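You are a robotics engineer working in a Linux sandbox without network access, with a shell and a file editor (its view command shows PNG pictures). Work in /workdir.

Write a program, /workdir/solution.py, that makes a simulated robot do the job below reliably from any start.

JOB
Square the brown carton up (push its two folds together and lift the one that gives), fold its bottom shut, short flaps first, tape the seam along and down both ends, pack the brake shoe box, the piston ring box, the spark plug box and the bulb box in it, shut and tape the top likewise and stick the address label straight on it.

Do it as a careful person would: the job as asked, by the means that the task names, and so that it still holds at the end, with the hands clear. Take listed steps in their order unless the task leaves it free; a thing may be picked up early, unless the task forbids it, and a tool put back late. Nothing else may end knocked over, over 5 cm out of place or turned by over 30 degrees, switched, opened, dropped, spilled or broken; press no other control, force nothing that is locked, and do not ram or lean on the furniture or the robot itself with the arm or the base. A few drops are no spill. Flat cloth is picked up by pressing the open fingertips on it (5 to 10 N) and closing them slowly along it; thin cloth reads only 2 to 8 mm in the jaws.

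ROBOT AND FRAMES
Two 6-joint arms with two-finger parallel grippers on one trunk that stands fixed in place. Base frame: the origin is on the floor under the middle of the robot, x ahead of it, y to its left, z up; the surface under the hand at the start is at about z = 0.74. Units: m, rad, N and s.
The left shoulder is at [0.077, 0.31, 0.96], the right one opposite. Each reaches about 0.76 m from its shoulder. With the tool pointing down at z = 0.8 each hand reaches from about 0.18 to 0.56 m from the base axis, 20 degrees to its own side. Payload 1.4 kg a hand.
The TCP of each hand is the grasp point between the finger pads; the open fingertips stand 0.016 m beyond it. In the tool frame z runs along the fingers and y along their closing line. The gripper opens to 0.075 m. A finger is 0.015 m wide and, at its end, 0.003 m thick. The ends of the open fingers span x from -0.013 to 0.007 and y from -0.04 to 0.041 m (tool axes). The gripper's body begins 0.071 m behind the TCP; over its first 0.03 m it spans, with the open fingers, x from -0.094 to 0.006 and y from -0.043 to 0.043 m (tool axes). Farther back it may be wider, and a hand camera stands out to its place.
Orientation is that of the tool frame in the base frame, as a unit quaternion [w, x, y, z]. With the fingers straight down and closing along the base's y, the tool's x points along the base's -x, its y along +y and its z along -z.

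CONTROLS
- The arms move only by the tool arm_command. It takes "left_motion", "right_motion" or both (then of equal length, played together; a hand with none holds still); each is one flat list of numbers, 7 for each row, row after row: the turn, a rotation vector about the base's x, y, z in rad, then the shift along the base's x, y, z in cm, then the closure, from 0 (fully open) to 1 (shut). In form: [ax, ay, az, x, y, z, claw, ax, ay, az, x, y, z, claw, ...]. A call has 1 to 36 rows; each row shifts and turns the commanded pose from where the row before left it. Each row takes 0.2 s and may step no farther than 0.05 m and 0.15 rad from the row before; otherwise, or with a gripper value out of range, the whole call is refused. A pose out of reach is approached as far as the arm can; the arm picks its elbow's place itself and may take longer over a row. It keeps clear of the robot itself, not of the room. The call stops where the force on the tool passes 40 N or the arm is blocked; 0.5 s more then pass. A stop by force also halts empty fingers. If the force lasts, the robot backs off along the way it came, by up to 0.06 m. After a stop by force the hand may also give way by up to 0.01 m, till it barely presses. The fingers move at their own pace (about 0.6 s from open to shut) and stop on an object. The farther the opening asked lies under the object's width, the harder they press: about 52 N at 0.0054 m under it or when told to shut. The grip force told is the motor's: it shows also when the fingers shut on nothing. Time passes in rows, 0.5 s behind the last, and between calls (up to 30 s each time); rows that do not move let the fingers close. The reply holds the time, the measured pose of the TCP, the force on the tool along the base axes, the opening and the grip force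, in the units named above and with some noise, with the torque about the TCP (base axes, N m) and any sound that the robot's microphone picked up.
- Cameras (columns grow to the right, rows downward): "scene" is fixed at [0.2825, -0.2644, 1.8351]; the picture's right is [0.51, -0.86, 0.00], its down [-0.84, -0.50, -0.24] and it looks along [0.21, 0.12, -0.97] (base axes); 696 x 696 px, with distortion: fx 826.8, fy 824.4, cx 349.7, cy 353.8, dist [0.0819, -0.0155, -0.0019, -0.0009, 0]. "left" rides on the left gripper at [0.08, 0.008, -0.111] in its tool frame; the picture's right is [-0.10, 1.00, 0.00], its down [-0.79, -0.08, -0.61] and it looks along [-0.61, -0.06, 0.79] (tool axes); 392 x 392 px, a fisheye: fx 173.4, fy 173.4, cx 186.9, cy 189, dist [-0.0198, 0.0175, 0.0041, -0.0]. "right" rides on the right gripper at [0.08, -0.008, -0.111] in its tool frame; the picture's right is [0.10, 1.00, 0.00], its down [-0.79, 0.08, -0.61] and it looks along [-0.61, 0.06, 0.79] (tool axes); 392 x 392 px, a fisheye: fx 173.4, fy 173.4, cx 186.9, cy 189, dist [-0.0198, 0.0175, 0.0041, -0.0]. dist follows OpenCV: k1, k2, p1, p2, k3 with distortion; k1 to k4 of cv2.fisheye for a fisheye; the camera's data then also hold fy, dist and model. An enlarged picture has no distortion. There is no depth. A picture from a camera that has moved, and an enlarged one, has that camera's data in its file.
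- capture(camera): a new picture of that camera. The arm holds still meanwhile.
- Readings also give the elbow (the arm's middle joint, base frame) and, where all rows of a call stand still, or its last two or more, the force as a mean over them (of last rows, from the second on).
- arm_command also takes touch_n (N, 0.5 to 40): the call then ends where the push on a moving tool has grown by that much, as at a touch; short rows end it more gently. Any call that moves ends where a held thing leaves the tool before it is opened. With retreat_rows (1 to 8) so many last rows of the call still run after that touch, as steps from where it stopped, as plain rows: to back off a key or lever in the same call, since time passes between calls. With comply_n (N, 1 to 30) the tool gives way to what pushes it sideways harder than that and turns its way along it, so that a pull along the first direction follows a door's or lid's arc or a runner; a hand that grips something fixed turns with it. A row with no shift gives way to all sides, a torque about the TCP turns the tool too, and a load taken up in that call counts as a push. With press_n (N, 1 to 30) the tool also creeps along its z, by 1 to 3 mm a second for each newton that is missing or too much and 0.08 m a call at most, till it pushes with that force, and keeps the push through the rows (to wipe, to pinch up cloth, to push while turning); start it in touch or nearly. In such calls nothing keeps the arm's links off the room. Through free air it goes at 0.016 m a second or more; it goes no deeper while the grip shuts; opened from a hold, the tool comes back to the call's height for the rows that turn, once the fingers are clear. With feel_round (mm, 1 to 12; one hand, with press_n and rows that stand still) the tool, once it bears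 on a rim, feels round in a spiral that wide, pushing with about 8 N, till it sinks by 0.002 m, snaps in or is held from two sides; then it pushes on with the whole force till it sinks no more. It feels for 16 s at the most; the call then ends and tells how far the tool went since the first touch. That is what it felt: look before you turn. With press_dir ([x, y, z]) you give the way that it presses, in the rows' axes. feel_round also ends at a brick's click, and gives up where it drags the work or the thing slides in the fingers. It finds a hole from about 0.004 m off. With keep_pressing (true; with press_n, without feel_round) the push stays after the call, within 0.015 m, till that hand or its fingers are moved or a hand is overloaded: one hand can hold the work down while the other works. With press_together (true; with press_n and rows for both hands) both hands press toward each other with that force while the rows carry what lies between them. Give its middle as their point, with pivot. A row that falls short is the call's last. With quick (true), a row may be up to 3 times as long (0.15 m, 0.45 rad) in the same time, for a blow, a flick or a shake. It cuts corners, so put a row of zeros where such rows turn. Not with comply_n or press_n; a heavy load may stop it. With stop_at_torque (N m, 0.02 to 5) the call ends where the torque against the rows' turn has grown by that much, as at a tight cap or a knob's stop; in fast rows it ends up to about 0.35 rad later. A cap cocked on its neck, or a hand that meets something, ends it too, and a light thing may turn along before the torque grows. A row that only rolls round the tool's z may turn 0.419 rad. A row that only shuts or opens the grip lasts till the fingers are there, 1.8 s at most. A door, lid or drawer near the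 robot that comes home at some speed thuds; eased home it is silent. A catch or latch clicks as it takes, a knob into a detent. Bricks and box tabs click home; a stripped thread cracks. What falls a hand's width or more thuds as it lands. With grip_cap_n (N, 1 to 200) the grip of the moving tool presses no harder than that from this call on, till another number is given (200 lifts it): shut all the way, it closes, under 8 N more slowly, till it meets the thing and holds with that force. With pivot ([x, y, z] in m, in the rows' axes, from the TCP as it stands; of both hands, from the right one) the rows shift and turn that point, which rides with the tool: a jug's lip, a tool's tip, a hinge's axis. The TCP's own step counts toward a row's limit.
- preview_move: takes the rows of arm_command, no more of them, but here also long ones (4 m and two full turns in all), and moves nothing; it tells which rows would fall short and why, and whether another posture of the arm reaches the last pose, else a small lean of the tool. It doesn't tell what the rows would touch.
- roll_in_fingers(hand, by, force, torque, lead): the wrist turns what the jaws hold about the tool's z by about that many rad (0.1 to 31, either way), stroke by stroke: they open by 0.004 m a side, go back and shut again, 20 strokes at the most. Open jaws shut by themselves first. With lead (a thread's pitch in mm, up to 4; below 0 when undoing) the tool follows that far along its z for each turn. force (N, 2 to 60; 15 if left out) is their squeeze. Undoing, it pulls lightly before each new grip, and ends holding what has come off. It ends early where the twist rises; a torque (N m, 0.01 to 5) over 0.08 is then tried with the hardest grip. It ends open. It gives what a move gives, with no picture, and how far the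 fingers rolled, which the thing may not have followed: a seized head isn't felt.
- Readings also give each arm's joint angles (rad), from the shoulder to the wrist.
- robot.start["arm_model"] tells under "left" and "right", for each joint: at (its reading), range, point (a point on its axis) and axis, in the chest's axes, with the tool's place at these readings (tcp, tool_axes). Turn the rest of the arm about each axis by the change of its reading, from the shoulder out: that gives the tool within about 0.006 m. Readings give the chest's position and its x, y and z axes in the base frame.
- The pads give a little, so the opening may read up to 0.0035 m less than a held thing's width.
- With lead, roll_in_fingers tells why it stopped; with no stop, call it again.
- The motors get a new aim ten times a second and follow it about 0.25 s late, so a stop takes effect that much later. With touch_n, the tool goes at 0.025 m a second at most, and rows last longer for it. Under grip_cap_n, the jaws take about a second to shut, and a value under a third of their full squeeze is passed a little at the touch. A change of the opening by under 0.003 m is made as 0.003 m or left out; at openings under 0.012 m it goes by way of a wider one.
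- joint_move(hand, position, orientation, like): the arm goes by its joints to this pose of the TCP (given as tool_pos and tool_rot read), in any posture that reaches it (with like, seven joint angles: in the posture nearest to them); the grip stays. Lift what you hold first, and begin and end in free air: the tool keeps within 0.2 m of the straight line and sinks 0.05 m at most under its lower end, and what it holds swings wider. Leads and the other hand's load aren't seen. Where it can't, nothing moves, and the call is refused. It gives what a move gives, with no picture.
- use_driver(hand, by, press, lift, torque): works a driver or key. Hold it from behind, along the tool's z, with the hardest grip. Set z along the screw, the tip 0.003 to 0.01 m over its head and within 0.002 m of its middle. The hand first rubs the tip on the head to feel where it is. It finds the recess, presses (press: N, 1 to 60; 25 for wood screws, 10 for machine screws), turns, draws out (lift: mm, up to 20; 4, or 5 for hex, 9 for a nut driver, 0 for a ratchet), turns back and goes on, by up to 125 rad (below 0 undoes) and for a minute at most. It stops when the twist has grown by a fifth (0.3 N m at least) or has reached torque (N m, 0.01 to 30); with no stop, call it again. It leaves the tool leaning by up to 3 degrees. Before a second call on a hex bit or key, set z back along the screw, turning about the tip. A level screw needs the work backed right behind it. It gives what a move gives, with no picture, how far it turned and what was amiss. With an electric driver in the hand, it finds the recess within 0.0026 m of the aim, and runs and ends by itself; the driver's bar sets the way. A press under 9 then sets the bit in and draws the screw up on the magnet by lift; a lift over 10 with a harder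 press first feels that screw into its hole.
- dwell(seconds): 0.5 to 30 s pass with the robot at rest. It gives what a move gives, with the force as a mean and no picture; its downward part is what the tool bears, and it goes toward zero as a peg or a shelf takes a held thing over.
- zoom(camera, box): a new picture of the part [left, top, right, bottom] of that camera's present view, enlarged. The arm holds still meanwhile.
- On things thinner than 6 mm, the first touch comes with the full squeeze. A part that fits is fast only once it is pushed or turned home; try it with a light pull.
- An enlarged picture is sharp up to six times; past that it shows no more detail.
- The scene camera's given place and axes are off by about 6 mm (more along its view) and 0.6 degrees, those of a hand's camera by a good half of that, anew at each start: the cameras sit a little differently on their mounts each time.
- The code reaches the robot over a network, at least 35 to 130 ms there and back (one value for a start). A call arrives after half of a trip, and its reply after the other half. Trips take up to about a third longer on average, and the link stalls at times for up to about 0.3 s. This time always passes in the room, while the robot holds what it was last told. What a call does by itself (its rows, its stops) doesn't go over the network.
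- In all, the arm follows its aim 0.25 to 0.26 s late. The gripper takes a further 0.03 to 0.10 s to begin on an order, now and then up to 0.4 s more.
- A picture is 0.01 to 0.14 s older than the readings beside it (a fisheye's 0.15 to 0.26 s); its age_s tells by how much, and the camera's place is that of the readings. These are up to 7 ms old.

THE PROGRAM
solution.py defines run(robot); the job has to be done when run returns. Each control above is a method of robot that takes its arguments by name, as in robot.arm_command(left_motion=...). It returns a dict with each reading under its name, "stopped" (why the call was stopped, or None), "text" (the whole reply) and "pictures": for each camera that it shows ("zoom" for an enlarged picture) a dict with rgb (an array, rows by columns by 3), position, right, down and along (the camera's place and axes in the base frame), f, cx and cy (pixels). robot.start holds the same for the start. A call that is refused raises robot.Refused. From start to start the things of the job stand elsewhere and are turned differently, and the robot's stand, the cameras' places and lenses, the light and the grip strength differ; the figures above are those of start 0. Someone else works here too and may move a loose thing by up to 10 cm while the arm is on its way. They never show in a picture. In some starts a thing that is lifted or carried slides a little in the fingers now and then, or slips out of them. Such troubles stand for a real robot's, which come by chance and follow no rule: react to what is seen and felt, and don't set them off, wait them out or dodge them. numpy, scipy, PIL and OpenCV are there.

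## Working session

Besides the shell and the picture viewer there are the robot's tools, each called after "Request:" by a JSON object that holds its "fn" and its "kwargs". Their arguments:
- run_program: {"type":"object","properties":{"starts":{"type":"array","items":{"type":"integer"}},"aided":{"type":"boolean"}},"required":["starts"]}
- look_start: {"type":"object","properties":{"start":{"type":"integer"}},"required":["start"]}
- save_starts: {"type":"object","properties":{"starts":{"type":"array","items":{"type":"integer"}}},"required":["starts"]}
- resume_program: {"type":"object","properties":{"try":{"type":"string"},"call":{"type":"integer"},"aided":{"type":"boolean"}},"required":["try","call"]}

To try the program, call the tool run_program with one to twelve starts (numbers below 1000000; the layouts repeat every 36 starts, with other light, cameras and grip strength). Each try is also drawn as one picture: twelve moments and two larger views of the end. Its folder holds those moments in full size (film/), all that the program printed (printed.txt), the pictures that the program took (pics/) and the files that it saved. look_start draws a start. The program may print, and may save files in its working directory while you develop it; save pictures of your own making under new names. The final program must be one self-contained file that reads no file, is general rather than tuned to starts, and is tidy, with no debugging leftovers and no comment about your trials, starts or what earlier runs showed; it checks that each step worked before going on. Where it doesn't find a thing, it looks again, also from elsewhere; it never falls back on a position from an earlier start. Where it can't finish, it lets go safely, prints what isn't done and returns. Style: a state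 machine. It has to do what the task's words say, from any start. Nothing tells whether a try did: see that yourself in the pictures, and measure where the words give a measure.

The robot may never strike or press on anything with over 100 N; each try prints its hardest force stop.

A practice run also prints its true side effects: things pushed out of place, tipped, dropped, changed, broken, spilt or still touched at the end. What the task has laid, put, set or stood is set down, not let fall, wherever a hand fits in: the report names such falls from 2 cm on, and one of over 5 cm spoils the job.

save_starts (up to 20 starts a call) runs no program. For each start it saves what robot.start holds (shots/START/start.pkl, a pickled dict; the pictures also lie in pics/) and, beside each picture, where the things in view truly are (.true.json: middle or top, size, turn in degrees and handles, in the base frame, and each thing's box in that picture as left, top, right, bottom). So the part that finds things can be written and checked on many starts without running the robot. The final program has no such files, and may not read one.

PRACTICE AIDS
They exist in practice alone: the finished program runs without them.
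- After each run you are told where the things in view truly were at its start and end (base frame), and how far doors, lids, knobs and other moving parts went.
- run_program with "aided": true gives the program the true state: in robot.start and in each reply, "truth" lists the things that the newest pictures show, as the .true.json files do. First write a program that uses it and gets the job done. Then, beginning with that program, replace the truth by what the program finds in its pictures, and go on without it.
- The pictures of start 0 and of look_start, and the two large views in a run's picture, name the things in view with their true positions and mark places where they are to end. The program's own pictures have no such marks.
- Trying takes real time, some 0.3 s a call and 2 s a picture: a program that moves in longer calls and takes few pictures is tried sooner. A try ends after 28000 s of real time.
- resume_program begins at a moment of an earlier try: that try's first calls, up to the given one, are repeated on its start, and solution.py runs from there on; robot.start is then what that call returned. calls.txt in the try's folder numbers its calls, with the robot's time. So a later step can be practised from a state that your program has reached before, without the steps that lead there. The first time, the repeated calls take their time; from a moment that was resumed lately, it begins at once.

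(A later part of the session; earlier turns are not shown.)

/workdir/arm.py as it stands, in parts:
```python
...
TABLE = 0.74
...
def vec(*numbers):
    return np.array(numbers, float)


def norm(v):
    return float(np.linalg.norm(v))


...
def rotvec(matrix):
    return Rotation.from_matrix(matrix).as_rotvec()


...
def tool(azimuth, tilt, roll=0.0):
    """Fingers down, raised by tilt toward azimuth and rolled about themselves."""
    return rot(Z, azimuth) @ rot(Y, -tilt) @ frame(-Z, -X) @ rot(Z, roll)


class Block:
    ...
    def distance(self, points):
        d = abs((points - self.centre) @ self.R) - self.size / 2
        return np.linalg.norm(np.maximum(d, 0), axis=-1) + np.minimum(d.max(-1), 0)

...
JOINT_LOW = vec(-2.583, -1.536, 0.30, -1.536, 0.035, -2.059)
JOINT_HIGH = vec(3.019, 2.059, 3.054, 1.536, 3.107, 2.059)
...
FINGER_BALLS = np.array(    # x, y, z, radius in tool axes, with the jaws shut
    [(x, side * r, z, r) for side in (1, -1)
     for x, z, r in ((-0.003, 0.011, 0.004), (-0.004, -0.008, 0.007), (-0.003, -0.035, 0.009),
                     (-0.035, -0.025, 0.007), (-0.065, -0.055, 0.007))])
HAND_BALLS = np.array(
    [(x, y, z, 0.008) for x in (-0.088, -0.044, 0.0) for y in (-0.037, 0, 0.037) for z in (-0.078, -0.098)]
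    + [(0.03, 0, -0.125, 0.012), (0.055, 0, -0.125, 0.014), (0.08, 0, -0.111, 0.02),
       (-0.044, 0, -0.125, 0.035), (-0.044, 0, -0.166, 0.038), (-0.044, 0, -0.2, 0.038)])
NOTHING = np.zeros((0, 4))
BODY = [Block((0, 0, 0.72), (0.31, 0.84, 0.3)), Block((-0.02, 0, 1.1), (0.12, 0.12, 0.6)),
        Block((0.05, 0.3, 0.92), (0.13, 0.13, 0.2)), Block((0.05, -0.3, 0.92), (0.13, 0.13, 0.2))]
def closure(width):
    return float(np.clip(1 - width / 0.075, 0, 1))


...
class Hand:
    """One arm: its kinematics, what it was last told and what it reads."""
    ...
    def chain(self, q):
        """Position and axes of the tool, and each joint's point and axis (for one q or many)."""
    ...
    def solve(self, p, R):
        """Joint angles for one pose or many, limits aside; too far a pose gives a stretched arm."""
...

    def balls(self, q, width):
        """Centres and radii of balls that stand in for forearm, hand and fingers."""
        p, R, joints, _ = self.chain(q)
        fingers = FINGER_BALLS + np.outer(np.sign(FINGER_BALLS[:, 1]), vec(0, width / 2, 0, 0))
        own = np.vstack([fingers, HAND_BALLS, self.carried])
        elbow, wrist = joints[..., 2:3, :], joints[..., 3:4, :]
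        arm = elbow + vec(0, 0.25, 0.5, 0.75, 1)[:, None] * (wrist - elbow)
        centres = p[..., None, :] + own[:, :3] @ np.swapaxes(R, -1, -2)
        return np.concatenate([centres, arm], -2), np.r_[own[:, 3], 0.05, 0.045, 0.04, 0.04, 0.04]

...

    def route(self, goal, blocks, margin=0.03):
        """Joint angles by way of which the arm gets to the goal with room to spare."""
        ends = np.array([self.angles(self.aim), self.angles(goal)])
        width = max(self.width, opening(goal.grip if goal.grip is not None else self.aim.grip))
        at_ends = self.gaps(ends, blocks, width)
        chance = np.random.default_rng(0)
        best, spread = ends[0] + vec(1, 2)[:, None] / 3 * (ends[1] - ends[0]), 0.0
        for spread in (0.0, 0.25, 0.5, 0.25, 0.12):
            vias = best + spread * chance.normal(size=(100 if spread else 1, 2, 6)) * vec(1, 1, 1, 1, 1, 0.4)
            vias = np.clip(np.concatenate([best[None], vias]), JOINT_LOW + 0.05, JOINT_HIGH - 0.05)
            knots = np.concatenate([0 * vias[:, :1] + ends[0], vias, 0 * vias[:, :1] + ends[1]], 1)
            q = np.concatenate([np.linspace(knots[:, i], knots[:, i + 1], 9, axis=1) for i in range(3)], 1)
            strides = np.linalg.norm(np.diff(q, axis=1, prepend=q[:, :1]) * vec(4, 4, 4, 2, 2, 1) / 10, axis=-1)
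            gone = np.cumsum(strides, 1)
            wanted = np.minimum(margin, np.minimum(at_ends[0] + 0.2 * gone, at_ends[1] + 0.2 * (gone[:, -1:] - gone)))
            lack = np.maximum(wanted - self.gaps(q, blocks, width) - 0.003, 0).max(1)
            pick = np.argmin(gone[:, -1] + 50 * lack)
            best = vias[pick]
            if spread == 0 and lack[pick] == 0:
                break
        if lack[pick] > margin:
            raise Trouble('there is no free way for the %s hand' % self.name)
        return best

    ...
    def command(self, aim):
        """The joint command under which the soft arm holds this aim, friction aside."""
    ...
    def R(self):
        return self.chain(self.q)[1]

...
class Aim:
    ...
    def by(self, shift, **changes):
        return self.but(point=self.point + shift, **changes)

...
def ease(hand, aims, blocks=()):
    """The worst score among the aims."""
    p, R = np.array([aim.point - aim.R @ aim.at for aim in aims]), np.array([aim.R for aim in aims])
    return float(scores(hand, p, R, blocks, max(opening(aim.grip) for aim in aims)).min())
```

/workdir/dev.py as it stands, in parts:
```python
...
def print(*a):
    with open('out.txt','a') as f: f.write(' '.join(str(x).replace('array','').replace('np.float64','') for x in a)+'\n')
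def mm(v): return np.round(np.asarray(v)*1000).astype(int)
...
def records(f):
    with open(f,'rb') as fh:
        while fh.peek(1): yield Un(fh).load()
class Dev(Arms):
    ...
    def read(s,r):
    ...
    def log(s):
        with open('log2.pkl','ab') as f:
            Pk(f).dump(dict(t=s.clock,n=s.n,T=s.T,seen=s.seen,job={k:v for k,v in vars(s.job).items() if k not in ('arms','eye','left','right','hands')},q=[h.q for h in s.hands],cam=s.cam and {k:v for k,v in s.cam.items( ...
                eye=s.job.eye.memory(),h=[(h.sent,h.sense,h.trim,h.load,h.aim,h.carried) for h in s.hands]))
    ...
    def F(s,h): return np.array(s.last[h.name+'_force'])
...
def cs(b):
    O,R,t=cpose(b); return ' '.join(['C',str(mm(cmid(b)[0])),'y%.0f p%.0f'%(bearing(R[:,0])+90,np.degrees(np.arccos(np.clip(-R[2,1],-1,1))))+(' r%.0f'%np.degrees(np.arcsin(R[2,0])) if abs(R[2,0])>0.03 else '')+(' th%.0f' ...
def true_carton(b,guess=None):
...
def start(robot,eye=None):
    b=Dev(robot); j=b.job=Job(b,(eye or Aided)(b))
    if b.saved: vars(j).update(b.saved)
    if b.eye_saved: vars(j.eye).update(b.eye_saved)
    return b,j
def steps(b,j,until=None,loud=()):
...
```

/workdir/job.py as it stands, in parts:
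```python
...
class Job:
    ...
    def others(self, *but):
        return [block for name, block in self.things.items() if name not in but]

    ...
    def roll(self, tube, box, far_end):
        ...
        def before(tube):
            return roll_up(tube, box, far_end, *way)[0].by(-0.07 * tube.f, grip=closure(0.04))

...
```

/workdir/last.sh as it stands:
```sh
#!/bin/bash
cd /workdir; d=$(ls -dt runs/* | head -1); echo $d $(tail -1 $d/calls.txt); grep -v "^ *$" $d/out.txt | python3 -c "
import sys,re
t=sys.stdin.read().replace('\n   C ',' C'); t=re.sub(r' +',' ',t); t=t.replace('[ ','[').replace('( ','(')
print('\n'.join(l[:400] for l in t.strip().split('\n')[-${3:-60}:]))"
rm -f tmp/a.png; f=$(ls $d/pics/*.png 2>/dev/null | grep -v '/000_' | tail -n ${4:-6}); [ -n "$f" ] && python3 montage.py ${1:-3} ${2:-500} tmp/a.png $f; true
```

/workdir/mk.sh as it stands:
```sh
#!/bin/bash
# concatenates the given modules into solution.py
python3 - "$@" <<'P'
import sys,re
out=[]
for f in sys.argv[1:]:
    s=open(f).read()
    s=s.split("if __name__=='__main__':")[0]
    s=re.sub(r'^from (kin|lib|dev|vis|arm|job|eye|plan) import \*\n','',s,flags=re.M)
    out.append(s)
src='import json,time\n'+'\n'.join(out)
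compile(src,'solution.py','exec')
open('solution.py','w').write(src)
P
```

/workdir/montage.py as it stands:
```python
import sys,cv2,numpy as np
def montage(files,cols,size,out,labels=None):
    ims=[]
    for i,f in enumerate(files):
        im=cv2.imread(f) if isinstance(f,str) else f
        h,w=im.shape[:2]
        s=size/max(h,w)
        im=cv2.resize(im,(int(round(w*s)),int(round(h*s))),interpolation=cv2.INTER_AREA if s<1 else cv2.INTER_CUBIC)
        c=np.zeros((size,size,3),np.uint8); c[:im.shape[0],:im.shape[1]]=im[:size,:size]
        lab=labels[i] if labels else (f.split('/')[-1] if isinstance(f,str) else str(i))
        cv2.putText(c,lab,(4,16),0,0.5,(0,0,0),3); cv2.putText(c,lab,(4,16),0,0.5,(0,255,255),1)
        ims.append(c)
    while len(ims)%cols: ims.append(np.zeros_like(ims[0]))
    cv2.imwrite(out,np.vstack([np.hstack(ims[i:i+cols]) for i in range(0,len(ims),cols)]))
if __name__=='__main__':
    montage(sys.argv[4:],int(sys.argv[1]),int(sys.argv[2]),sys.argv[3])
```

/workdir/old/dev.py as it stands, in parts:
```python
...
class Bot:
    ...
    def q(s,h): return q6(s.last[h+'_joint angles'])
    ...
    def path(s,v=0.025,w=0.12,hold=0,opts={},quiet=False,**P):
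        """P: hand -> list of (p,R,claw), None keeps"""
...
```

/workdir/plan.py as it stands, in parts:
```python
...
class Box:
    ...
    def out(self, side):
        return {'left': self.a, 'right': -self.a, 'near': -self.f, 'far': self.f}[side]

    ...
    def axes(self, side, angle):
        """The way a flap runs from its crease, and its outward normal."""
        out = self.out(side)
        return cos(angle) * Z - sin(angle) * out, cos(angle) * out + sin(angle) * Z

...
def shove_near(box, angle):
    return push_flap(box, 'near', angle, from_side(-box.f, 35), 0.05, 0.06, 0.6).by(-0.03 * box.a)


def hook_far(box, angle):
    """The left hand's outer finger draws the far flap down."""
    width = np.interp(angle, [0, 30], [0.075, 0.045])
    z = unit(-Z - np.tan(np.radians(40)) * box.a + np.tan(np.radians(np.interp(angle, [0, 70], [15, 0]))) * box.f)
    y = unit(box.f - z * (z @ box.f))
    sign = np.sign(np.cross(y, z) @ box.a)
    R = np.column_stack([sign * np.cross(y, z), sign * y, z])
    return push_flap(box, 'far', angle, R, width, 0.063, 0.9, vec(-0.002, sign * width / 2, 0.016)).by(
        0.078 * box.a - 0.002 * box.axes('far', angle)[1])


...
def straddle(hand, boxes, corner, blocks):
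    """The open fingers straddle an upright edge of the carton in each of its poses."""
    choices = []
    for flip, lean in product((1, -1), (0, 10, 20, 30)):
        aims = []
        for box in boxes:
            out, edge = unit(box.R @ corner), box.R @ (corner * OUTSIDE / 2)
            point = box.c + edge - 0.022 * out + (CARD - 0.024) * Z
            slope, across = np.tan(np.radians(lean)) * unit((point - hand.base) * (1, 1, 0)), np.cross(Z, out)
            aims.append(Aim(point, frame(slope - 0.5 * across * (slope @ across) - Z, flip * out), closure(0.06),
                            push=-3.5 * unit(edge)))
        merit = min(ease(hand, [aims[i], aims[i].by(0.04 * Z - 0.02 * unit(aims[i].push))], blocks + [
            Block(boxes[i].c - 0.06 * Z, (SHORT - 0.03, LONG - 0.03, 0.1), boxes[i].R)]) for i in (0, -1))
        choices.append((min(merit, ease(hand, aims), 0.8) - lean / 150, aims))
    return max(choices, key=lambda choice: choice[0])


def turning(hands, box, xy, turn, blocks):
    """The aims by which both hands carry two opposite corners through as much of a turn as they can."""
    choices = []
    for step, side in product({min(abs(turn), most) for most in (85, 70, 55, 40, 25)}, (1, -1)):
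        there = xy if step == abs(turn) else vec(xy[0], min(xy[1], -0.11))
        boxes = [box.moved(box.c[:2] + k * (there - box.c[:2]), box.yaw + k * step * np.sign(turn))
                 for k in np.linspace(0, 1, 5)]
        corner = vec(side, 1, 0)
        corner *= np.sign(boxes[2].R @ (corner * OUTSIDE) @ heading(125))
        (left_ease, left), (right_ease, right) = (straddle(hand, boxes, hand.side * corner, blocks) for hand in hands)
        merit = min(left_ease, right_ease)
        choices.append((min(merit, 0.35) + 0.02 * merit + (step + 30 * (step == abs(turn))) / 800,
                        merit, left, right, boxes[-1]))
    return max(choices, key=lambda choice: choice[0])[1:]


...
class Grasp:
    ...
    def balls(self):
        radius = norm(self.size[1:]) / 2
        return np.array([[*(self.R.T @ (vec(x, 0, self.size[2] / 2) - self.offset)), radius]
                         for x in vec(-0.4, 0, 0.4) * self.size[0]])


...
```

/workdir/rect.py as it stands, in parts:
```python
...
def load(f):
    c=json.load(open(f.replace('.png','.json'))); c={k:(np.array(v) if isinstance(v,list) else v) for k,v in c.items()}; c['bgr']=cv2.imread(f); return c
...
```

View /workdir/tmp/a.png

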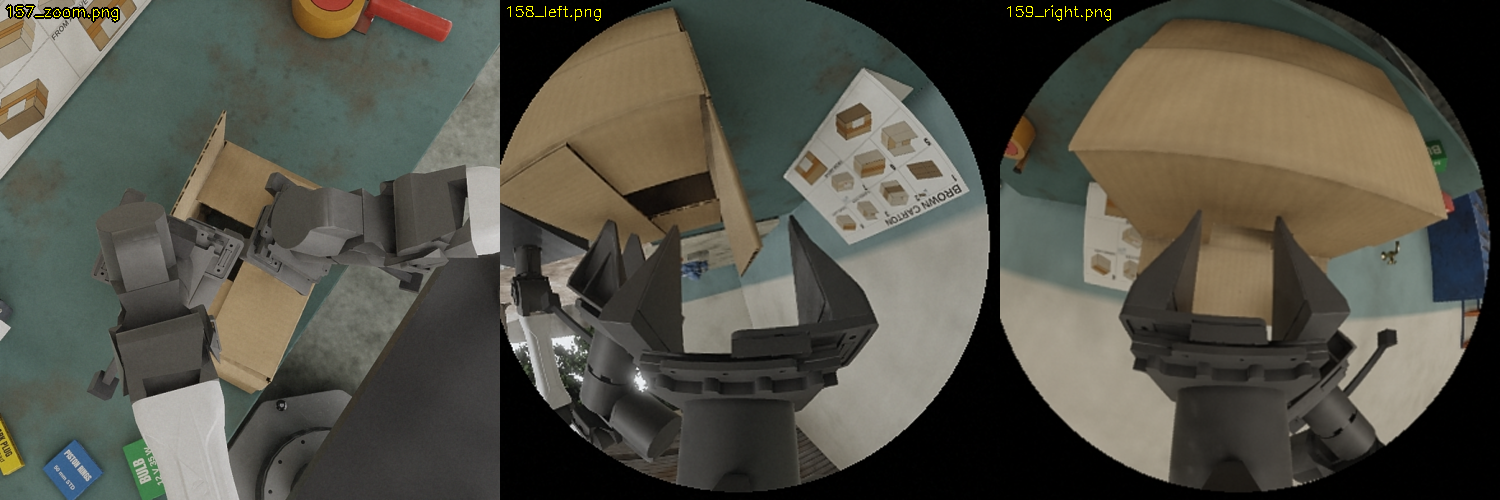

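```bash
cd /workdir && python3 - <<'E'
s=open('plan.py').read()
s=s.replace("0.05, 0.06, 0.6).by(-0.015 * box.a)","0.05, 0.06, 0.6).by(-0.03 * box.a)")
s=s.replace("        0.065 * box.a - 0.002 * box.axes('far', angle)[1])","        0.078 * box.a - 0.002 * box.axes('far', angle)[1])")
open('plan.py','w').write(s)
s=open('job.py').read()
s=s.replace("[0].by(-0.045 * tube.f, grip=closure(0.04))","[0].by(-0.07 * tube.f, grip=closure(0.04))")
open('job.py','w').write(s)
s=open('dev.py').read()
s=s.replace("np.degrees(np.arccos(-R[2,1])))","np.degrees(np.arccos(np.clip(-R[2,1],-1,1))))")
open('dev.py','w').write(s)
E
cat > exp.py <<'E'
def run(robot):
    b,j=start(robot); steps(b,j,until='right_up',loud=('tape',))
E
./mk.sh arm.py plan.py job.py dev.py exp.py
```

```text
(no output)
```

Request:
{"fn": "resume_program", "kwargs": {"try": "067_start20", "call": 95, "aided": true}}

```text
start 20: the program ran to its end; ended at 393 s after 73 calls; force stops 0; side effects: none; picture: runs/069_start20/film.png
truly, at the start (base frame, m): brown carton middle [0.45, -0.165, 0.742], turned -90.0 degrees; brake shoe box middle [0.313, 0.063, 0.758], turned -77.0 degrees; brown carton inside top [0.405, -0.165, 0.828], turned -90.0 degrees; piston ring box middle [0.407, 0.212, 0.75], turned 168.0 degrees; spark plug box middle [0.509, 0.239, 0.752], turned 155.0 degrees; bulb box middle [0.638, -0.043, 0.759], turned 2.0 degrees; address label middle [0.635, 0.15, 0.815], turned -90.0 degrees; brown carton front bottom flap middle [0.356, -0.165, 0.742], turned to 0.0 degrees (shut 90.0, open 0.0); brown carton left bottom flap middle [0.36, -0.13, 0.749], turned to 0.0 degrees (shut 90.0, open 0.0); brown carton left wall middle [0.45, -0.13, 0.749],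 turned to 2.0 degrees (shut 90.0, open 0.0); brown carton back bottom flap middle [0.356, -0.335, 0.752], turned to 0.0 degrees (shut 90.0, open 0.0); brown carton back wall middle [0.45, -0.335, 0.752], turned to 178.0 degrees (shut 90.0, open 0.0); brown carton left top flap middle [0.54, -0.13, 0.749], turned to 0.0 degrees (shut 90.0, open 0.0); brown carton front top flap middle [0.544, -0.165, 0.742], turned to 0.0 degrees (shut 90.0, open 0.0); brown carton back top flap middle [0.544, -0.335, 0.752], turned to 0.0 degrees (shut 90.0, open 0.0); label feeder middle [0.661, 0.15, 0.777], turned -90.0 degrees
truly, at the end (base frame, m): brown carton middle [0.375, -0.034, 0.876], turned -153.0 degrees; brake shoe box middle [0.419, 0.357, 0.758], turned 7.0 degrees; brown carton inside top [0.414, -0.111, 0.921], turned -153.0 degrees; piston ring box middle [0.407, 0.212, 0.75], turned 168.0 degrees; spark plug box middle [0.509, 0.239, 0.752], turned 155.0 degrees; bulb box middle [0.328, 0.152, 0.759], turned -32.0 degrees; address label middle [0.635, 0.15, 0.815], turned -90.0 degrees; brown carton left bottom flap middle [0.481, -0.076, 0.923], turned to 89.9 degrees (shut 90.0, open 0.0); brown carton right bottom flap middle [0.342, -0.149, 0.923], turned to 89.9 degrees (shut 90.0, open 0.0); brown carton right wall middle [0.303, -0.168, 0.876], turned to 88.0 degrees (shut 90.0, open 0.0); brown carton back bottom flap middle [0.429, -0.153, 0.927], turned to 89.9 degrees (shut 90.0, open 0.0); brown carton left wall middle [0.52, -0.057, 0.876], turned to 88.0 degrees (shut 90.0, open 0.0); brown carton back wall middle [0.448, -0.191, 0.876], turned to 92.0 degrees (shut 90.0, open 0.0); brown carton front bottom flap middle [0.394, -0.072, 0.927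], turned to 90.2 degrees (shut 90.0, open 0.0); brown carton right top flap middle [0.303, -0.168, 0.787], turned to 0.0 degrees (shut 90.0, open 0.0); brown carton left top flap middle [0.52, -0.058, 0.787], turned to 0.8 degrees (shut 90.0, open 0.0)
truly, parts that move: brown carton front bottom flap turns from 90 (shut) to 0 (open) degrees: 0 at the start, -4.1 to 90.3 on the way, 90.2 at the end; brown carton left bottom flap turns from 90 (shut) to 0 (open) degrees: 0 at the start, 0 to 128.6 on the way, 89.9 at the end; brown carton left wall turns from 90 (shut) to 0 (open) degrees: 2 at the start, 2 to 93.1 on the way, 88 at the end; brown carton back bottom flap turns from 90 (shut) to 0 (open) degrees: 0 at the start, -5.2 to 90.1 on the way, 89.9 at the end; brown carton back wall turns from 90 (shut) to 0 (open) degrees: 178 at the start, 86.9 to 178 on the way, 92 at the end; brown carton left top flap turns from 90 (shut) to 0 (open) degrees: 0 at the start, 0 to 1 on the way, 0.8 at the end; brown carton front top flap turns from 90 (shut) to 0 (open) degrees: 0 at the start, 0 to 13.2 on the way, 0.7 at the end; brown carton back top flap turns from 90 (shut) to 0 (open) degrees: 0 at the start, -1.7 to 1.5 on the way, 0.4 at the end
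```

```bash
cd /workdir && ./last.sh 3 500 90
```

```text
runs/069_start20 168 393.1 s arm_command
resumed 067_start20 95 long_flaps dt 0.00 d 0.004
== long_flaps #95 t215
 #119 C [363 -120 876] y11 p0 bb=89 fb=90 ft=9 lb=90 rb=90 d [-13 1] -2
== tape #119 t271
#120 r[429 -619 821] e[-3 4 -6] F[-6 4 -3] w60.1 C [364 -120 876] y11 p0 bb=89 fb=90 ft=9? lb=90 rb=90
#121 r[431 -624 825] e[-1 -1 -2] F[0 0 -2] w60.1 C [364 -120 876] y11 p0 bb=89 fb=90 ft=9? lb=90 rb=90
#123 r[435 -628 775] e[3 -5 8] F[2 -1 2] w60.1 C [364 -120 876] y11 p0 bb=89 fb=90 ft=9? lb=90 rb=90
#124 r[433 -625 768] e[1 -2 1] F[0 -1 2] w60.1 C [364 -120 876] y11 p0 bb=89 fb=90 ft=9? lb=90 rb=90
#125 r[433 -624 768] e[2 -2 1] F[-2 1 6] w22.3 C [364 -120 876] y11 p0 bb=89 fb=90 ft=9? lb=90 rb=90
#126 r[434 -622 819] e[2 0 -8] F[0 0 -6] w21.7 C [364 -120 876] y11 p0 bb=89 fb=90 ft=9? lb=90 rb=90
#127 r[367 -528 810] e[-3 2 -7] F[4 -4 -6] w21.7 C [364 -120 876] y11 p0 bb=89 fb=90 ft=9? lb=90 rb=90
#128 r[370 -532 819] e[0 -2 2] F[4 -3 -4] w21.7 C [364 -120 876] y11 p0 bb=89 fb=90 ft=9? lb=90 rb=90
#129 r[371 -532 774] e[1 -2 7] F[0 -1 -2] w21.7 C [365 -120 876] y11 p0 bb=89 fb=90 ft=9? lb=90 rb=90
#130 r[371 -534 774] e[1 -4 7] F[0 -1 3] w21.7 C [365 -120 876] y11 p0 bb=89 fb=90 ft=9? lb=90 rb=90
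#131 r[371 -534 773] e[1 -4 6] F[-1 0 2] w59.8 C [365 -120 876] y11 p0 bb=89 fb=90 ft=9? lb=90 rb=90
#132 r[374 -535 839] e[4 -5 2] F[0 0 -2] w59.8 C [365 -120 876] y11 p0 bb=89 fb=90 ft=9? lb=90 rb=90
#133 r[370 -529 827] e[0 1 0] F[0 0 2] w59.8 C [365 -120 876] y11 p0 bb=89 fb=90 ft=9? lb=90 rb=90
#134 r[369 -530 826] e[-1 0 -1] F[0 0 2] w59.8 C [365 -120 876] y11 p0 bb=89 fb=90 ft=9? lb=90 rb=90
#136 r[372 -539 767] e[-1 -1 0] F[0 0 2] w59.8 C [365 -120 876] y11 p0 bb=89 fb=90 ft=9? lb=90 rb=90
#137 r[374 -538 766] e[1 0 -1] F[0 1 2] w59.8 C [365 -120 876] y11 p0 bb=89 fb=90 ft=9? lb=90 rb=90
#138 r[375 -536 768] e[2 1 1] F[-1 2 5] w22.0 C [365 -120 876] y11 p0 bb=89 fb=90 ft=9? lb=90 rb=90
#139 r[377 -539 828] e[4 -1 1] F[0 0 -6] w21.7 C [365 -120 876] y11 p0 bb=89 fb=90 ft=9? lb=90 rb=90
 #140 C [365 -120 876] y11 p0 bb=89 fb=90 ft=9? lb=90 rb=90 d [1 0] -0
#141 r[393 -281 881] e[-3 4 1] F[1 -2 -2] w21.7 C [365 -120 876] y11 p0 bb=89 fb=90 ft=9? lb=90 rb=90
#142 r[387 -250 880] e[-3 1 0] F[2 -2 -2] w21.7 C [365 -120 876] y11 p0 bb=89 fb=90 ft=9? lb=90 rb=90
 #143 heard: rip, rip
#143 l[358 -41 927] e[-3 10 -6] F[0 7 17] w45.3 r[380 -235 927] e[-8 5 -8] F[-2 -6 -8] w21.7 C [365 -120 876] y10 p0 bb=89 fb=90 ft=9? lb=90 rb=90
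#144 l[358 -40 926] e[-3 11 -7] F[-1 4 15] w45.3 r[380 -245 927] e[-10 6 -8] F[-3 3 -8] w21.7 C [365 -120 876] y10 p0 bb=89 fb=90 ft=9? lb=90 rb=90
 #145 heard: rip, rip
#145 r[357 -120 933] e[-5 -17 -13] F[-1 -4 0] w21.7 C [365 -120 876] y11 p0 bb=90 fb=90 ft=9? lb=90 rb=90
 #146 heard: snap
#146 r[394 -309 984] e[-6 -2 -11] F[-2 2 -9] w21.7 C [365 -120 876] y11 p0 bb=90 fb=90 ft=9? lb=90 rb=90
#147 r[370 -529 817] e[0 1 0] F[-3 3 -4] w21.7 C [365 -120 876] y11 p0 bb=90 fb=90 ft=9? lb=90 rb=90
#148 r[371 -531 817] e[1 -1 0] F[-2 3 -4] w21.7 C [365 -120 876] y11 p0 bb=90 fb=90 ft=9? lb=90 rb=90
#149 r[369 -531 773] e[-1 -1 6] F[-1 0 1] w21.7 C [365 -120 876] y11 p0 bb=90 fb=90 ft=9? lb=90 rb=90
#150 r[368 -530 771] e[-2 0 4] F[-1 -2 4] w21.7 C [365 -120 876] y11 p0 bb=90 fb=90 ft=9? lb=90 rb=90
#151 r[368 -533 767] e[-2 -3 0] F[0 -1 2] w59.8 C [365 -120 876] y11 p0 bb=90 fb=90 ft=9? lb=90 rb=90
#152 r[373 -537 838] e[3 -7 1] F[1 1 -2] w59.8 C [365 -120 876] y11 p0 bb=90 fb=90 ft=9? lb=90 rb=90
#153 l[367 -51 983] e[6 -1 0] F[0 0 -1] w45.3 C [368 -121 876] y12 p0 bb=90 fb=90 ft=9? lb=90 rb=90
#154 l[221 500 1002] e[1 0 2] F[1 1 2] w45.3 C [368 -122 876] y12 p0 bb=90 fb=90 lb=90? rb=90
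#155 r[222 -500 1003] e[2 0 3] F[2 -2 2] w59.8 C [368 -122 876] y12 p0 bb=90 fb=90 lb=90? rb=90
 #156 C [368 -122 876] y12 p0 bb=90 fb=90 lb=90? rb=90 d [3 -2] 1
== turn #156 t358
 #166 C [411 -113 876] y-63 p0 d [1 -3] -5
 #168 right hand out of reach, approached as far as the arm can: row 15 (row 15: the arm would meet the other arm; short by 0.02 m and 0.017 rad)
#168 TROUBLE a move was cut short: right hand out of reach, approached as far as the arm can ['turn', 'turn_to', 'approach', 'travel', 'go', 'move']
```

```bash
cd /workdir && python3 - <<'E'
import sys; sys.path.insert(0,'.')
from dev import *
from builtins import print
import plan
L,R=Hand('left'),Hand('right'); L.other,R.other=R,L
def gap(ql,qr,wl,wr):
    c,r=L.balls(ql,wl); c2,r2=R.balls(qr,wr); d=np.linalg.norm(c[:,None]-c2,axis=-1)-r[:,None]-r2
    i,j=np.unravel_index(d.argmin(),d.shape); return int(mm(d.min())),int(i),int(j)
recs=list(records('runs/067_start20/log2.pkl'))
e=[r for r in recs if r['n']==110][-1]; box=e['job']['carton']
for a in (0,15,30,45,60,75):
    aim=hook_far(box,a).by(-0.013*box.a); print(a,gap(L.command(aim),e['q'][1],.075,.05),gap(L.command(aim),R.solve(*e['h'][1][0]),.075,.05))
recs=list(records('runs/069_start20/log2.pkl'))
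e=recs[-1]; print(gap(*e['q'],.06,.06),[mm(h.chain(q)[0]) for h,q in zip((L,R),e['q'])]); box=e['job']['carton']
L.q,R.q=e['q']; L.width=R.width=.06
m,l,r,t=turning((L,R),box,vec(.41,-.11),-112,list(e['job']['things'].values())); print(m,t.yaw,[gap(L.command(a),R.command(b),.06,.06) for a,b in zip(l,r)],l[0].R[:,0],r[0].R[:,0],mm(l[0].point),mm(r[0].point))
recs=list(records('runs/069_start20/looks.pkl'))
ims=[cv2.imdecode(r['pic']['rgb'],1)[...,::-1] for r in recs if r['n'] in (156,166)]
cv2.imwrite('tmp/a.png',np.hstack(ims))
E
```

```text
0 (18, 9, 15) (46, 5, 14)
15 (25, 9, 15) (43, 8, 15)
30 (32, 10, 15) (44, 8, 15)
45 (31, 12, 15) (51, 8, 15)
60 (34, 12, 14) (52, 9, 15)
75 (39, 10, 20) (50, 10, 15)
(74, 11, 35) [array([253, -88, 968]), array([ 553, -147,  972])]
0.6000000000000001 -147.97913442949272 [(30, 12, 30), (42, 12, 30), (53, 12, 30), (68, 14, 30), (86, 14, 30)] [-0.929  0.268 -0.254] [-0.845  0.349 -0.404] [282 -97 907] [ 541 -129  907]
```

View /workdir/tmp/a.png

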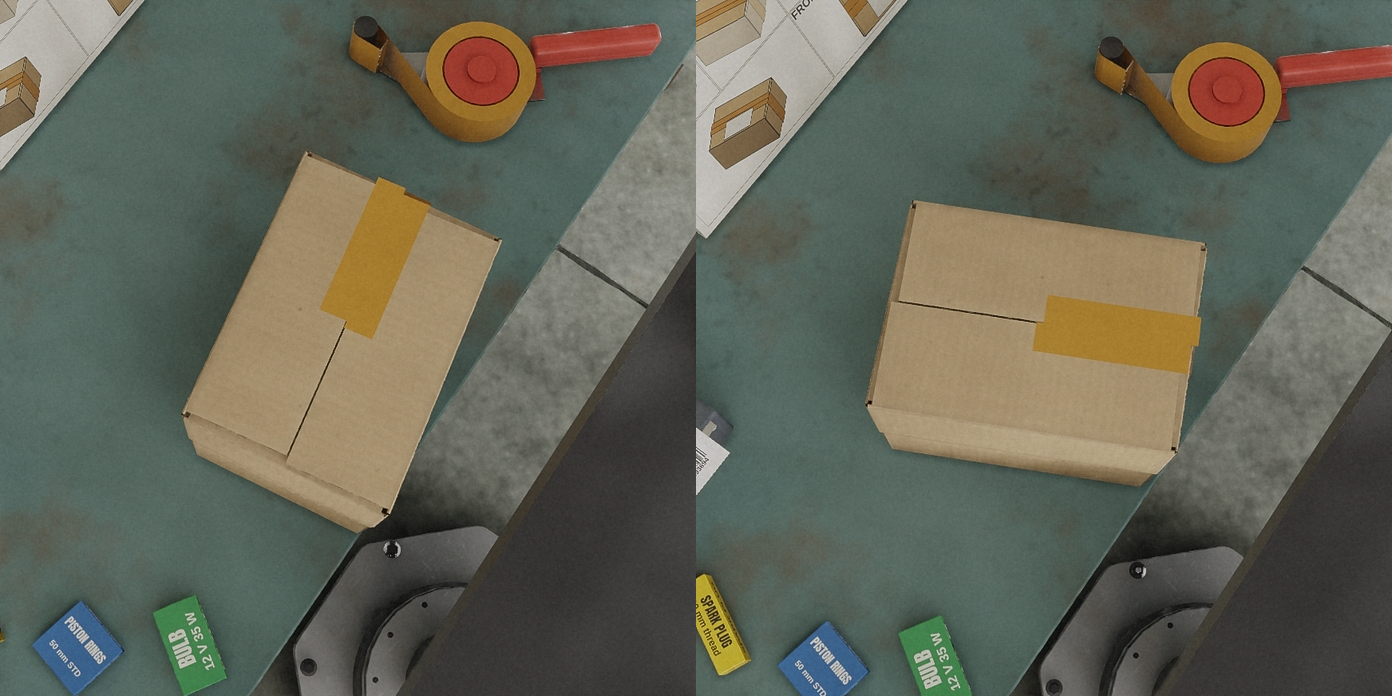

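```bash
cd /workdir && cat > exp.py <<'E'
def run(robot):
    b,j=start(robot); L,R=b.hands; rng=np.random.default_rng(1); out=[]
    def sample(h,lo,hi):
        while True:
            p=rng.uniform(lo,hi); Rm=tool(rng.uniform(-180,180),rng.uniform(0,65),rng.uniform(-180,180)); q=h.solve(p,Rm)
            p2=p+0.2*h.side*Y; q2=h.solve(p2,Rm)
            if all(np.minimum(x-JOINT_LOW,JOINT_HIGH-x).min()>0.1 for x in (q,q2)) and abs(q[5])<1.7: return p,Rm,q,p2
    def rows(h,s,g): return [float(x) for x in (*rotvec(s[1]@h.sent[1].T),*(100*(s[3]-h.sent[0])),g,0,0,0,*(100*(s[0]-s[3])),g)]
    while len(out)<700:
        l=sample(L,(0.22,-0.2,0.8),(0.56,0.15,1.0)); r=sample(R,(0.22,-0.3,0.8),(0.56,0.05,1.0))
        if l[0][1]<r[0][1]-0.03: continue
        c,ra=L.balls(l[2],.075); c2,rb=R.balls(r[2],.075); g=(np.linalg.norm(c[:,None]-c2,axis=-1)-ra[:,None]-rb).min()
        if not 0<g<0.09: continue
        try: t=robot.preview_move(left_motion=rows(L,l,0.),right_motion=rows(R,r,0.))['text']
        except robot.Refused as e: t='refused '+str(e)
        out.append((l[2],r[2],g,t))
    pickle.dump(out,open('self.pkl','wb'))
E
./mk.sh arm.py plan.py job.py dev.py exp.py
```

```text
(no output)
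```

Request:
{"fn": "run_program", "kwargs": {"starts": [20], "aided": true}}

```text
start 20: the program ran to its end; ended at 75 s after 700 calls; force stops 0; side effects: none; picture: runs/070_start20/film.png
truly, at the start (base frame, m): brown carton middle [0.45, -0.165, 0.742], turned -90.0 degrees; brake shoe box middle [0.313, 0.063, 0.758], turned -77.0 degrees; brown carton inside top [0.405, -0.165, 0.828], turned -90.0 degrees; piston ring box middle [0.407, 0.212, 0.75], turned 168.0 degrees; spark plug box middle [0.509, 0.239, 0.752], turned 155.0 degrees; bulb box middle [0.638, -0.043, 0.759], turned 2.0 degrees; address label middle [0.635, 0.15, 0.815], turned -90.0 degrees; brown carton front bottom flap middle [0.356, -0.165, 0.742], turned to 0.0 degrees (shut 90.0, open 0.0); brown carton left bottom flap middle [0.36, -0.13, 0.749], turned to 0.0 degrees (shut 90.0, open 0.0); brown carton left wall middle [0.45, -0.13, 0.749], turned to 2.0 degrees (shut 90.0, open 0.0); brown carton back bottom flap middle [0.356, -0.335, 0.752], turned to 0.0 degrees (shut 90.0, open 0.0); brown carton back wall middle [0.45, -0.335, 0.752], turned to 178.0 degrees (shut 90.0, open 0.0); brown carton left top flap middle [0.54, -0.13, 0.749], turned to 0.0 degrees (shut 90.0, open 0.0); brown carton front top flap middle [0.544, -0.165, 0.742], turned to 0.0 degrees (shut 90.0, open 0.0); brown carton back top flap middle [0.544, -0.335, 0.752], turned to 0.0 degrees (shut 90.0, open 0.0); label feeder middle [0.661, 0.15, 0.777], turned -90.0 degrees
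truly, at the end (base frame, m): brown carton middle [0.45, -0.165, 0.742], turned -90.0 degrees; brake shoe box middle [0.313, 0.063, 0.758], turned -77.0 degrees; brown carton inside top [0.405, -0.165, 0.828], turned -90.0 degrees; piston ring box middle [0.407, 0.212, 0.75], turned 168.0 degrees; spark plug box middle [0.509, 0.239, 0.752], turned 155.0 degrees; bulb box middle [0.638, -0.043, 0.759], turned 2.0 degrees; address label middle [0.635, 0.15, 0.815], turned -90.0 degrees; brown carton front bottom flap middle [0.356, -0.165, 0.742], turned to 0.0 degrees (shut 90.0, open 0.0); brown carton left bottom flap middle [0.36, -0.13, 0.749], turned to 0.0 degrees (shut 90.0, open 0.0); brown carton left wall middle [0.45, -0.13, 0.749], turned to 2.0 degrees (shut 90.0, open 0.0); brown carton back bottom flap middle [0.356, -0.335, 0.752], turned to 0.0 degrees (shut 90.0, open 0.0); brown carton back wall middle [0.45, -0.335, 0.752], turned to 178.0 degrees (shut 90.0, open 0.0); brown carton left top flap middle [0.54, -0.13, 0.749], turned to 0.0 degrees (shut 90.0, open 0.0); brown carton front top flap middle [0.544, -0.165, 0.742], turned to 0.0 degrees (shut 90.0, open 0.0); brown carton back top flap middle [0.544, -0.335, 0.752], turned to 0.0 degrees (shut 90.0, open 0.0); label feeder middle [0.661, 0.15, 0.777], turned -90.0 degrees
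truly, parts that move: brown carton front bottom flap turns from 90 (shut) to 0 (open) degrees: 0 at the start, 0 to 0 on the way, 0 at the end; brown carton left bottom flap turns from 90 (shut) to 0 (open) degrees: 0 at the start, 0 to 0 on the way, 0 at the end; brown carton left wall turns from 90 (shut) to 0 (open) degrees: 2 at the start, 2 to 2 on the way, 2 at the end; brown carton back bottom flap turns from 90 (shut) to 0 (open) degrees: 0 at the start, 0 to 0 on the way, 0 at the end; brown carton back wall turns from 90 (shut) to 0 (open) degrees: 178 at the start, 178 to 178 on the way, 178 at the end; brown carton left top flap turns from 90 (shut) to 0 (open) degrees: 0 at the start, 0 to 0 on the way, 0 at the end; brown carton front top flap turns from 90 (shut) to 0 (open) degrees: 0 at the start, 0 to 0 on the way, 0 at the end; brown carton back top flap turns from 90 (shut) to 0 (open) degrees: 0 at the start, 0 to 0 on the way, 0 at the end
```

```bash
cd /workdir && python3 - <<'E'
import pickle,re,collections,glob,numpy as np
o=pickle.load(open(sorted(glob.glob('runs/*/self.pkl'))[-1],'rb'))
c=collections.Counter(re.sub(r'[-0-9.]{3,}','N',re.sub(r'; (no clear|another).*?\)( |$)','',t))[:170] for *_,t in o)
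for k,v in c.most_common(10): print(v,k)
g=np.array([x[2] for x in o]); hit=np.array(['meet the other' in x[3] for x in o]); r1=np.array(['row 1' in x[3] for x in o])
for lo in np.arange(0,0.09,0.01): m=(g>=lo)&(g<lo+0.01)&~r1; print('%.2f'%lo,m.sum(),'%.2f'%hit[m].mean())
E
```

```text
576 every row is in reach
54 left hand would fall short: row 2 (row 2: the arm would meet the other arm; short by N m and N rad; another posture of the arm reaches the last pose)
right hand would fal
23 left hand would fall short: row 2 (row 2: the arm would meet the other arm; short by N m and N rad
14 left hand would fall short: row 1, 2 (row 1: the arm would meet the robot's body; short by N m and N rad
10 left hand would fall short: row 2 (row 2: the arm would meet the other arm; short by N m and N rad; no clear posture reaches the last pose from here; it does with the too
5 right hand would fall short: row 2 (row 2: the arm would meet the robot's body; short by N m and N rad
5 right hand would fall short: row 1, 2 (row 1: the arm would meet the robot's body; short by N m and N rad
4 right hand would fall short: row 2 (row 2: the arm would meet the other arm; short by N m and N rad
3 left hand would fall short: row 2 (row 2: the arm would meet the robot's body; short by N m and N rad
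3 left hand would fall short: row 1 (row 1: the arm would meet the robot's body; short by N m and N rad
0.00 91 0.37
0.01 69 0.25
0.02 78 0.22
0.03 84 0.17
0.04 80 0.06
0.05 63 0.03
0.06 65 0.02
0.07 67 0.00
0.08 77 0.00
```

```bash
cd /workdir && cat > tmp/fitself.py <<'E'
import sys; sys.path.insert(0,'/workdir')
import pickle,re,glob
from arm import *
from scipy.optimize import minimize
np.set_printoptions(precision=3,suppress=True,linewidth=150)
o=pickle.load(open(sorted(glob.glob('runs/*/self.pkl'))[-1],'rb'))
L,R=Hand('left'),Hand('right')
B=[];F=[]
for ql,qr,g,t in o:
    if 'row 1' in t or 'body' in t: continue
    if 'other arm' in t:
        d=[float(x) for x in re.findall(r'short by ([0-9.]+) m',t)]
        if len(d)<2: continue
        B.append([h.solve(h.chain(q)[0]+h.side*x*Y,h.chain(q)[1]) for h,q,x in zip((L,R),(ql,qr),d)]+[ql,qr])
    else: F.append([ql,qr])
B=np.array(B);F=np.array(F); print(len(B),len(F)); print([t for *_,t in o if 'other arm' in t][0])
def G(ql,qr):
    c,r=L.balls(ql,.075); c2,r2=R.balls(qr,.075); return np.linalg.norm(c[:,:,None]-c2[:,None],axis=-1)-r[:,None]-r2
d=G(B[:,0],B[:,1]); k=d.reshape(len(d),-1).argmin(1)
print(sorted([(int(1000*x.min()),int(i//d.shape[1]),int(i%d.shape[1])) for x,i in zip(d,k)]))
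# free fit
def pts(h,q,P,T):
    p,Rm,J,_=h.chain(q); el,wr,w5=J[:,2],J[:,3],J[:,4]
    return np.concatenate([p[:,None]+P@np.swapaxes(Rm,-1,-2),el[:,None]+T[:,None]*(wr-el)[:,None],((wr+w5)/2)[:,None]],1)
T=np.array([0,.25,.5,.75,1.])
P0=np.array([(-.003,0,0),(-.02,0,-.035),(-.044,0,-.075),(-.044,0,-.12),(-.044,0,-.166),(.06,0,-.115)])
r0=np.array([.03,.045,.06,.045,.045,.02,.05,.05,.045,.045,.045,.045])
ch={}
def gap(x,ql,qr,soft=0.002):
    P=P0.copy(); P[:,[0,2]]=x[:12].reshape(6,2); r=x[12:]
    d=np.linalg.norm(pts(L,ql,P,T)[:,:,None]-pts(R,qr,P,T)[:,None],axis=-1)-r[:,None]-r
    d=d.reshape(len(d),-1); m=d.min(1); return m-soft*np.log(np.exp(-(d-m[:,None])/soft).sum(1))
x0=np.r_[P0[:,[0,2]].ravel(),r0]
def cost(x):
    sp=lambda v: np.logaddexp(0,v/0.003)
    return 3*sp(gap(x,B[:,2],B[:,3])).sum()+sp(-gap(x,F[:,0],F[:,1])).sum()+0.5*sp(-gap(x,B[:,0],B[:,1])).sum()+(((x-x0)/0.015)**2).sum()
x=minimize(cost,x0,method='L-BFGS-B',options=dict(maxiter=80)).x
print(x[:12].reshape(6,2).T,x[12:]); print('hit',np.sort(gap(x,B[:,2],B[:,3]))[::-1][:12]); f=np.sort(gap(x,F[:,0],F[:,1])); print('free',f[:12],(f<0).mean(),(f<0.01).mean()); print('bound',np.percentile(gap(x,B[:,0],B[:,1]),[5,25,50,75,95]))
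E
OMP_NUM_THREADS=1 python3 tmp/fitself.py
```

```text
63 576
left hand would fall short: row 2 (row 2: the arm would meet the other arm; short by 0.03 m and 0.0 rad; another posture of the arm reaches the last pose)
right hand would fall short: row 1, 2 (row 1: the arm would meet the robot's body; short by 0.02 m and 0.105 rad; another posture of the arm reaches the last pose)
[(-3, 6, 4), (0, 8, 30), (4, 7, 10), (4, 30, 11), (13, 14, 27), (16, 11, 36), (19, 2, 15), (19, 11, 32), (23, 30, 33), (24, 38, 33), (25, 1, 2), (26, 12, 32), (26, 13, 15), (26, 33, 27), (29, 15, 35), (29, 30, 32), (30, 11, 9), (30, 11, 10), (31, 10, 2), (34, 7, 15), (34, 10, 10), (34, 30, 1), (35, 2, 30), (35, 32, 11), (36, 13, 15), (36, 14, 14), (39, 7, 14), (39, 11, 15), (39, 37, 11), (41, 11, 13), (41, 14, 8), (41, 15, 30), (42, 11, 12), (43, 33, 37), (45, 11, 4), (47, 14, 7), (48, 14, 11), (48, 32, 30), (49, 22, 3), (50, 32, 33), (52, 10, 33), (54, 32, 33), (56, 11, 3), (56, 15, 30), (56, 33, 2), (56, 38, 34), (57, 6, 11), (57, 14, 33), (59, 15, 36), (61, 14, 3), (62, 30, 32), (62, 33, 14), (63, 4, 7), (63, 32, 30), (64, 38, 32), (65, 30, 32), (65, 32, 15), (66, 10, 36), (66, 33, 30), (68, 33, 33), (70, 7, 32), (72, 15, 1), (76, 33, 14)]
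[[-0.009 -0.015 -0.037 -0.044 -0.048  0.071]
 [-0.009 -0.048 -0.09  -0.12  -0.166 -0.097]] [0.009 0.031 0.061 0.045 0.066 0.024 0.039 0.058 0.054 0.049 0.032 0.059]
hit [0.032 0.02  0.018 0.015 0.014 0.014 0.012 0.007 0.006 0.003 0.002 0.002]
free [-0.025 -0.023 -0.021 -0.021 -0.017 -0.016 -0.015 -0.014 -0.013 -0.013 -0.012 -0.012] 0.06770833333333333 0.16145833333333334
bound [-0.007  0.004  0.02   0.037  0.05 ]
```

```bash
cd /workdir && python3 - <<'E'
s=open('arm.py').read()
s=s.replace("""NOTHING = np.zeros((0, 4))
""","""BULK_BALLS = np.array(      # the hand as the robot sees it when it keeps its arms apart
    [(-0.009, 0, -0.009, 0.012), (-0.015, 0, -0.048, 0.034), (-0.037, 0, -0.09, 0.062),
     (-0.048, 0, -0.166, 0.066), (0.071, 0, -0.097, 0.026)])
NOTHING = np.zeros((0, 4))
""")
a=s.index("    def balls(self, q, width):"); b=s.index("    def route(self")
s=s[:a]+'''    def placed(self, q, own, radii):
        """Centres and radii of the hand's own balls and of six that stand in for forearm and wrist."""
        p, R, joints, _ = self.chain(q)
        elbow, wrist, beyond = (joints[..., i:i + 1, :] for i in (2, 3, 4))
        arm = elbow + vec(0, 0.25, 0.5, 0.75, 1)[:, None] * (wrist - elbow)
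        centres = p[..., None, :] + own[:, :3] @ np.swapaxes(R, -1, -2)
        return np.concatenate([centres, arm, (wrist + beyond) / 2], -2), np.r_[own[:, 3], radii]

    def balls(self, q, width):
        fingers = FINGER_BALLS + np.outer(np.sign(FINGER_BALLS[:, 1]), vec(0, width / 2, 0, 0))
        return self.placed(q, np.vstack([fingers, HAND_BALLS, self.carried]), (0.05, 0.045, 0.04, 0.04, 0.04, 0.04))

    def apart(self, q, other_q):
        """The gap between the two arms."""
        (centres, radii), (others, their_radii) = (
            hand.placed(angles, np.vstack([BULK_BALLS, hand.carried]), (0.045, 0.056, 0.054, 0.05, 0.04, 0.06))
            for hand, angles in ((self, q), (self.other, other_q)))
        distances = np.linalg.norm(centres[..., :, None, :] - others[..., None, :, :], axis=-1)
        return (distances - radii[:, None] - their_radii).min((-1, -2))

    def gaps(self, q, blocks, width=0.0, floor=TABLE, alone=False):
        """The least gap to the floor, the robot itself and the blocks, for one q or many."""
        centres, radii = self.balls(q, width)
        gaps = [(centres[..., 2] - radii).min(-1) - floor] + ([] if alone else [self.apart(q, self.other.q)])
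        gaps += [(part.distance(centres[..., :-6, :]) - radii[:-6]).min(-1) - 0.01 for part in BODY]
        return np.min(gaps + [(block.distance(centres) - radii).min(-1) for block in blocks], axis=0)

'''+s[b:]
open('arm.py','w').write(s)
s=open('plan.py').read()
s=s.replace('''    """The open fingers straddle an upright edge of the carton in each of its poses."""''','''    """The ways in which the open fingers can straddle an upright edge of the carton in each of its poses."""''')
s=s.replace('''        choices.append((min(merit, ease(hand, aims), 0.8) - lean / 150, aims))
    return max(choices, key=lambda choice: choice[0])
''','''        choices.append((min(merit, ease(hand, aims), 0.8) - lean / 150, aims, np.array([hand.angles(aim) for aim in aims])))
    return choices
''')
s=s.replace('''        (left_ease, left), (right_ease, right) = (straddle(hand, boxes, hand.side * corner, blocks) for hand in hands)
        merit = min(left_ease, right_ease)
''','''        merit, left, right = max(
            ((min(one[0], two[0], hands[0].apart(one[2], two[2]).min() / 0.04 - 0.3) + (one[0] + two[0]) / 50, one[1], two[1])
             for one, two in product(*(straddle(hand, boxes, hand.side * corner, blocks) for hand in hands))),
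            key=lambda choice: choice[0])
''')
open('plan.py','w').write(s)
E
cat > tmp/t1.py <<'E'
import sys; sys.path.insert(0,'/workdir')
from dev import *
from builtins import print
o=pickle.load(open(sorted(glob.glob('runs/*/self.pkl'))[-1],'rb'))
L,R=Hand('left'),Hand('right'); L.other,R.other=R,L
hit=[];free=[]
for ql,qr,g,t in o:
    for h,q in ((L,ql),(R,qr)):
        line=[l for l in t.split('\n') if l.startswith(h.name)]
        q2=h.solve(h.chain(q)[0]+0.2*h.side*Y,h.chain(q)[1]); gg=h.gaps(np.array([h.solve(h.chain(q)[0]+k*h.side*Y,h.chain(q)[1]) for k in (0,.05,.1,.15,.2)]),[],.075,-1,True).min()
        (hit if line and 'body' in line[0] else free).append(gg)
print(mm(np.sort(hit))); print(mm(np.sort(free)[:30]),np.mean(np.array(free)<0))
recs=list(records('runs/067_start20/log2.pkl'))
e=[r for r in recs if r['n']==110][-1]; box=e['job']['carton']
for a in (0,15,30,45,60,75):
    aim=hook_far(box,a); print(a,mm(L.apart(L.command(aim.by(-0.013*box.a)),e['q'][1])),mm(L.apart(L.command(aim),R.angles(shove_near(box,90)))))
recs=list(records('runs/069_start20/log2.pkl'))
e=recs[-1]; box=e['job']['carton'];print(mm(L.apart(*e['q'])))
L.q,R.q=e['q']; L.width=R.width=.06
m,l,r,t=turning((L,R),box,vec(.41,-.11),-112,list(e['job']['things'].values())); print(m,t.yaw,[mm(L.apart(L.command(a),R.command(b))) for a,b in zip(l,r)],l[0].R[:,0],r[0].R[:,0],mm(l[0].point),mm(r[0].point))
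E
python3 tmp/t1.py
```

```text
[-82 -61 -56 -48 -39 -38 -38 -36 -36 -35 -32 -32 -31 -30 -30 -29 -25 -21 -21 -21 -20 -18 -17 -16 -16 -16 -15 -10  -8  -4  -2  -2   0   1  11]
[-32 -28 -28 -26 -23 -22 -20 -18 -17 -17 -16 -15 -14 -14  -9  -8  -8  -7  -7  -7  -4  -3  -2  -2  -2  -1  -1  -1  -1  -1] 0.02271062271062271
0 29 43
15 25 41
30 21 40
45 18 39
60 20 42
75 26 50
45
0.6240000000000001 -147.97913442949272 [np.int64(41), np.int64(59), np.int64(74), np.int64(85), np.int64(95)] [-0.901  0.215 -0.377] [-0.845  0.349 -0.404] [282 -97 907] [ 541 -129  907]
```

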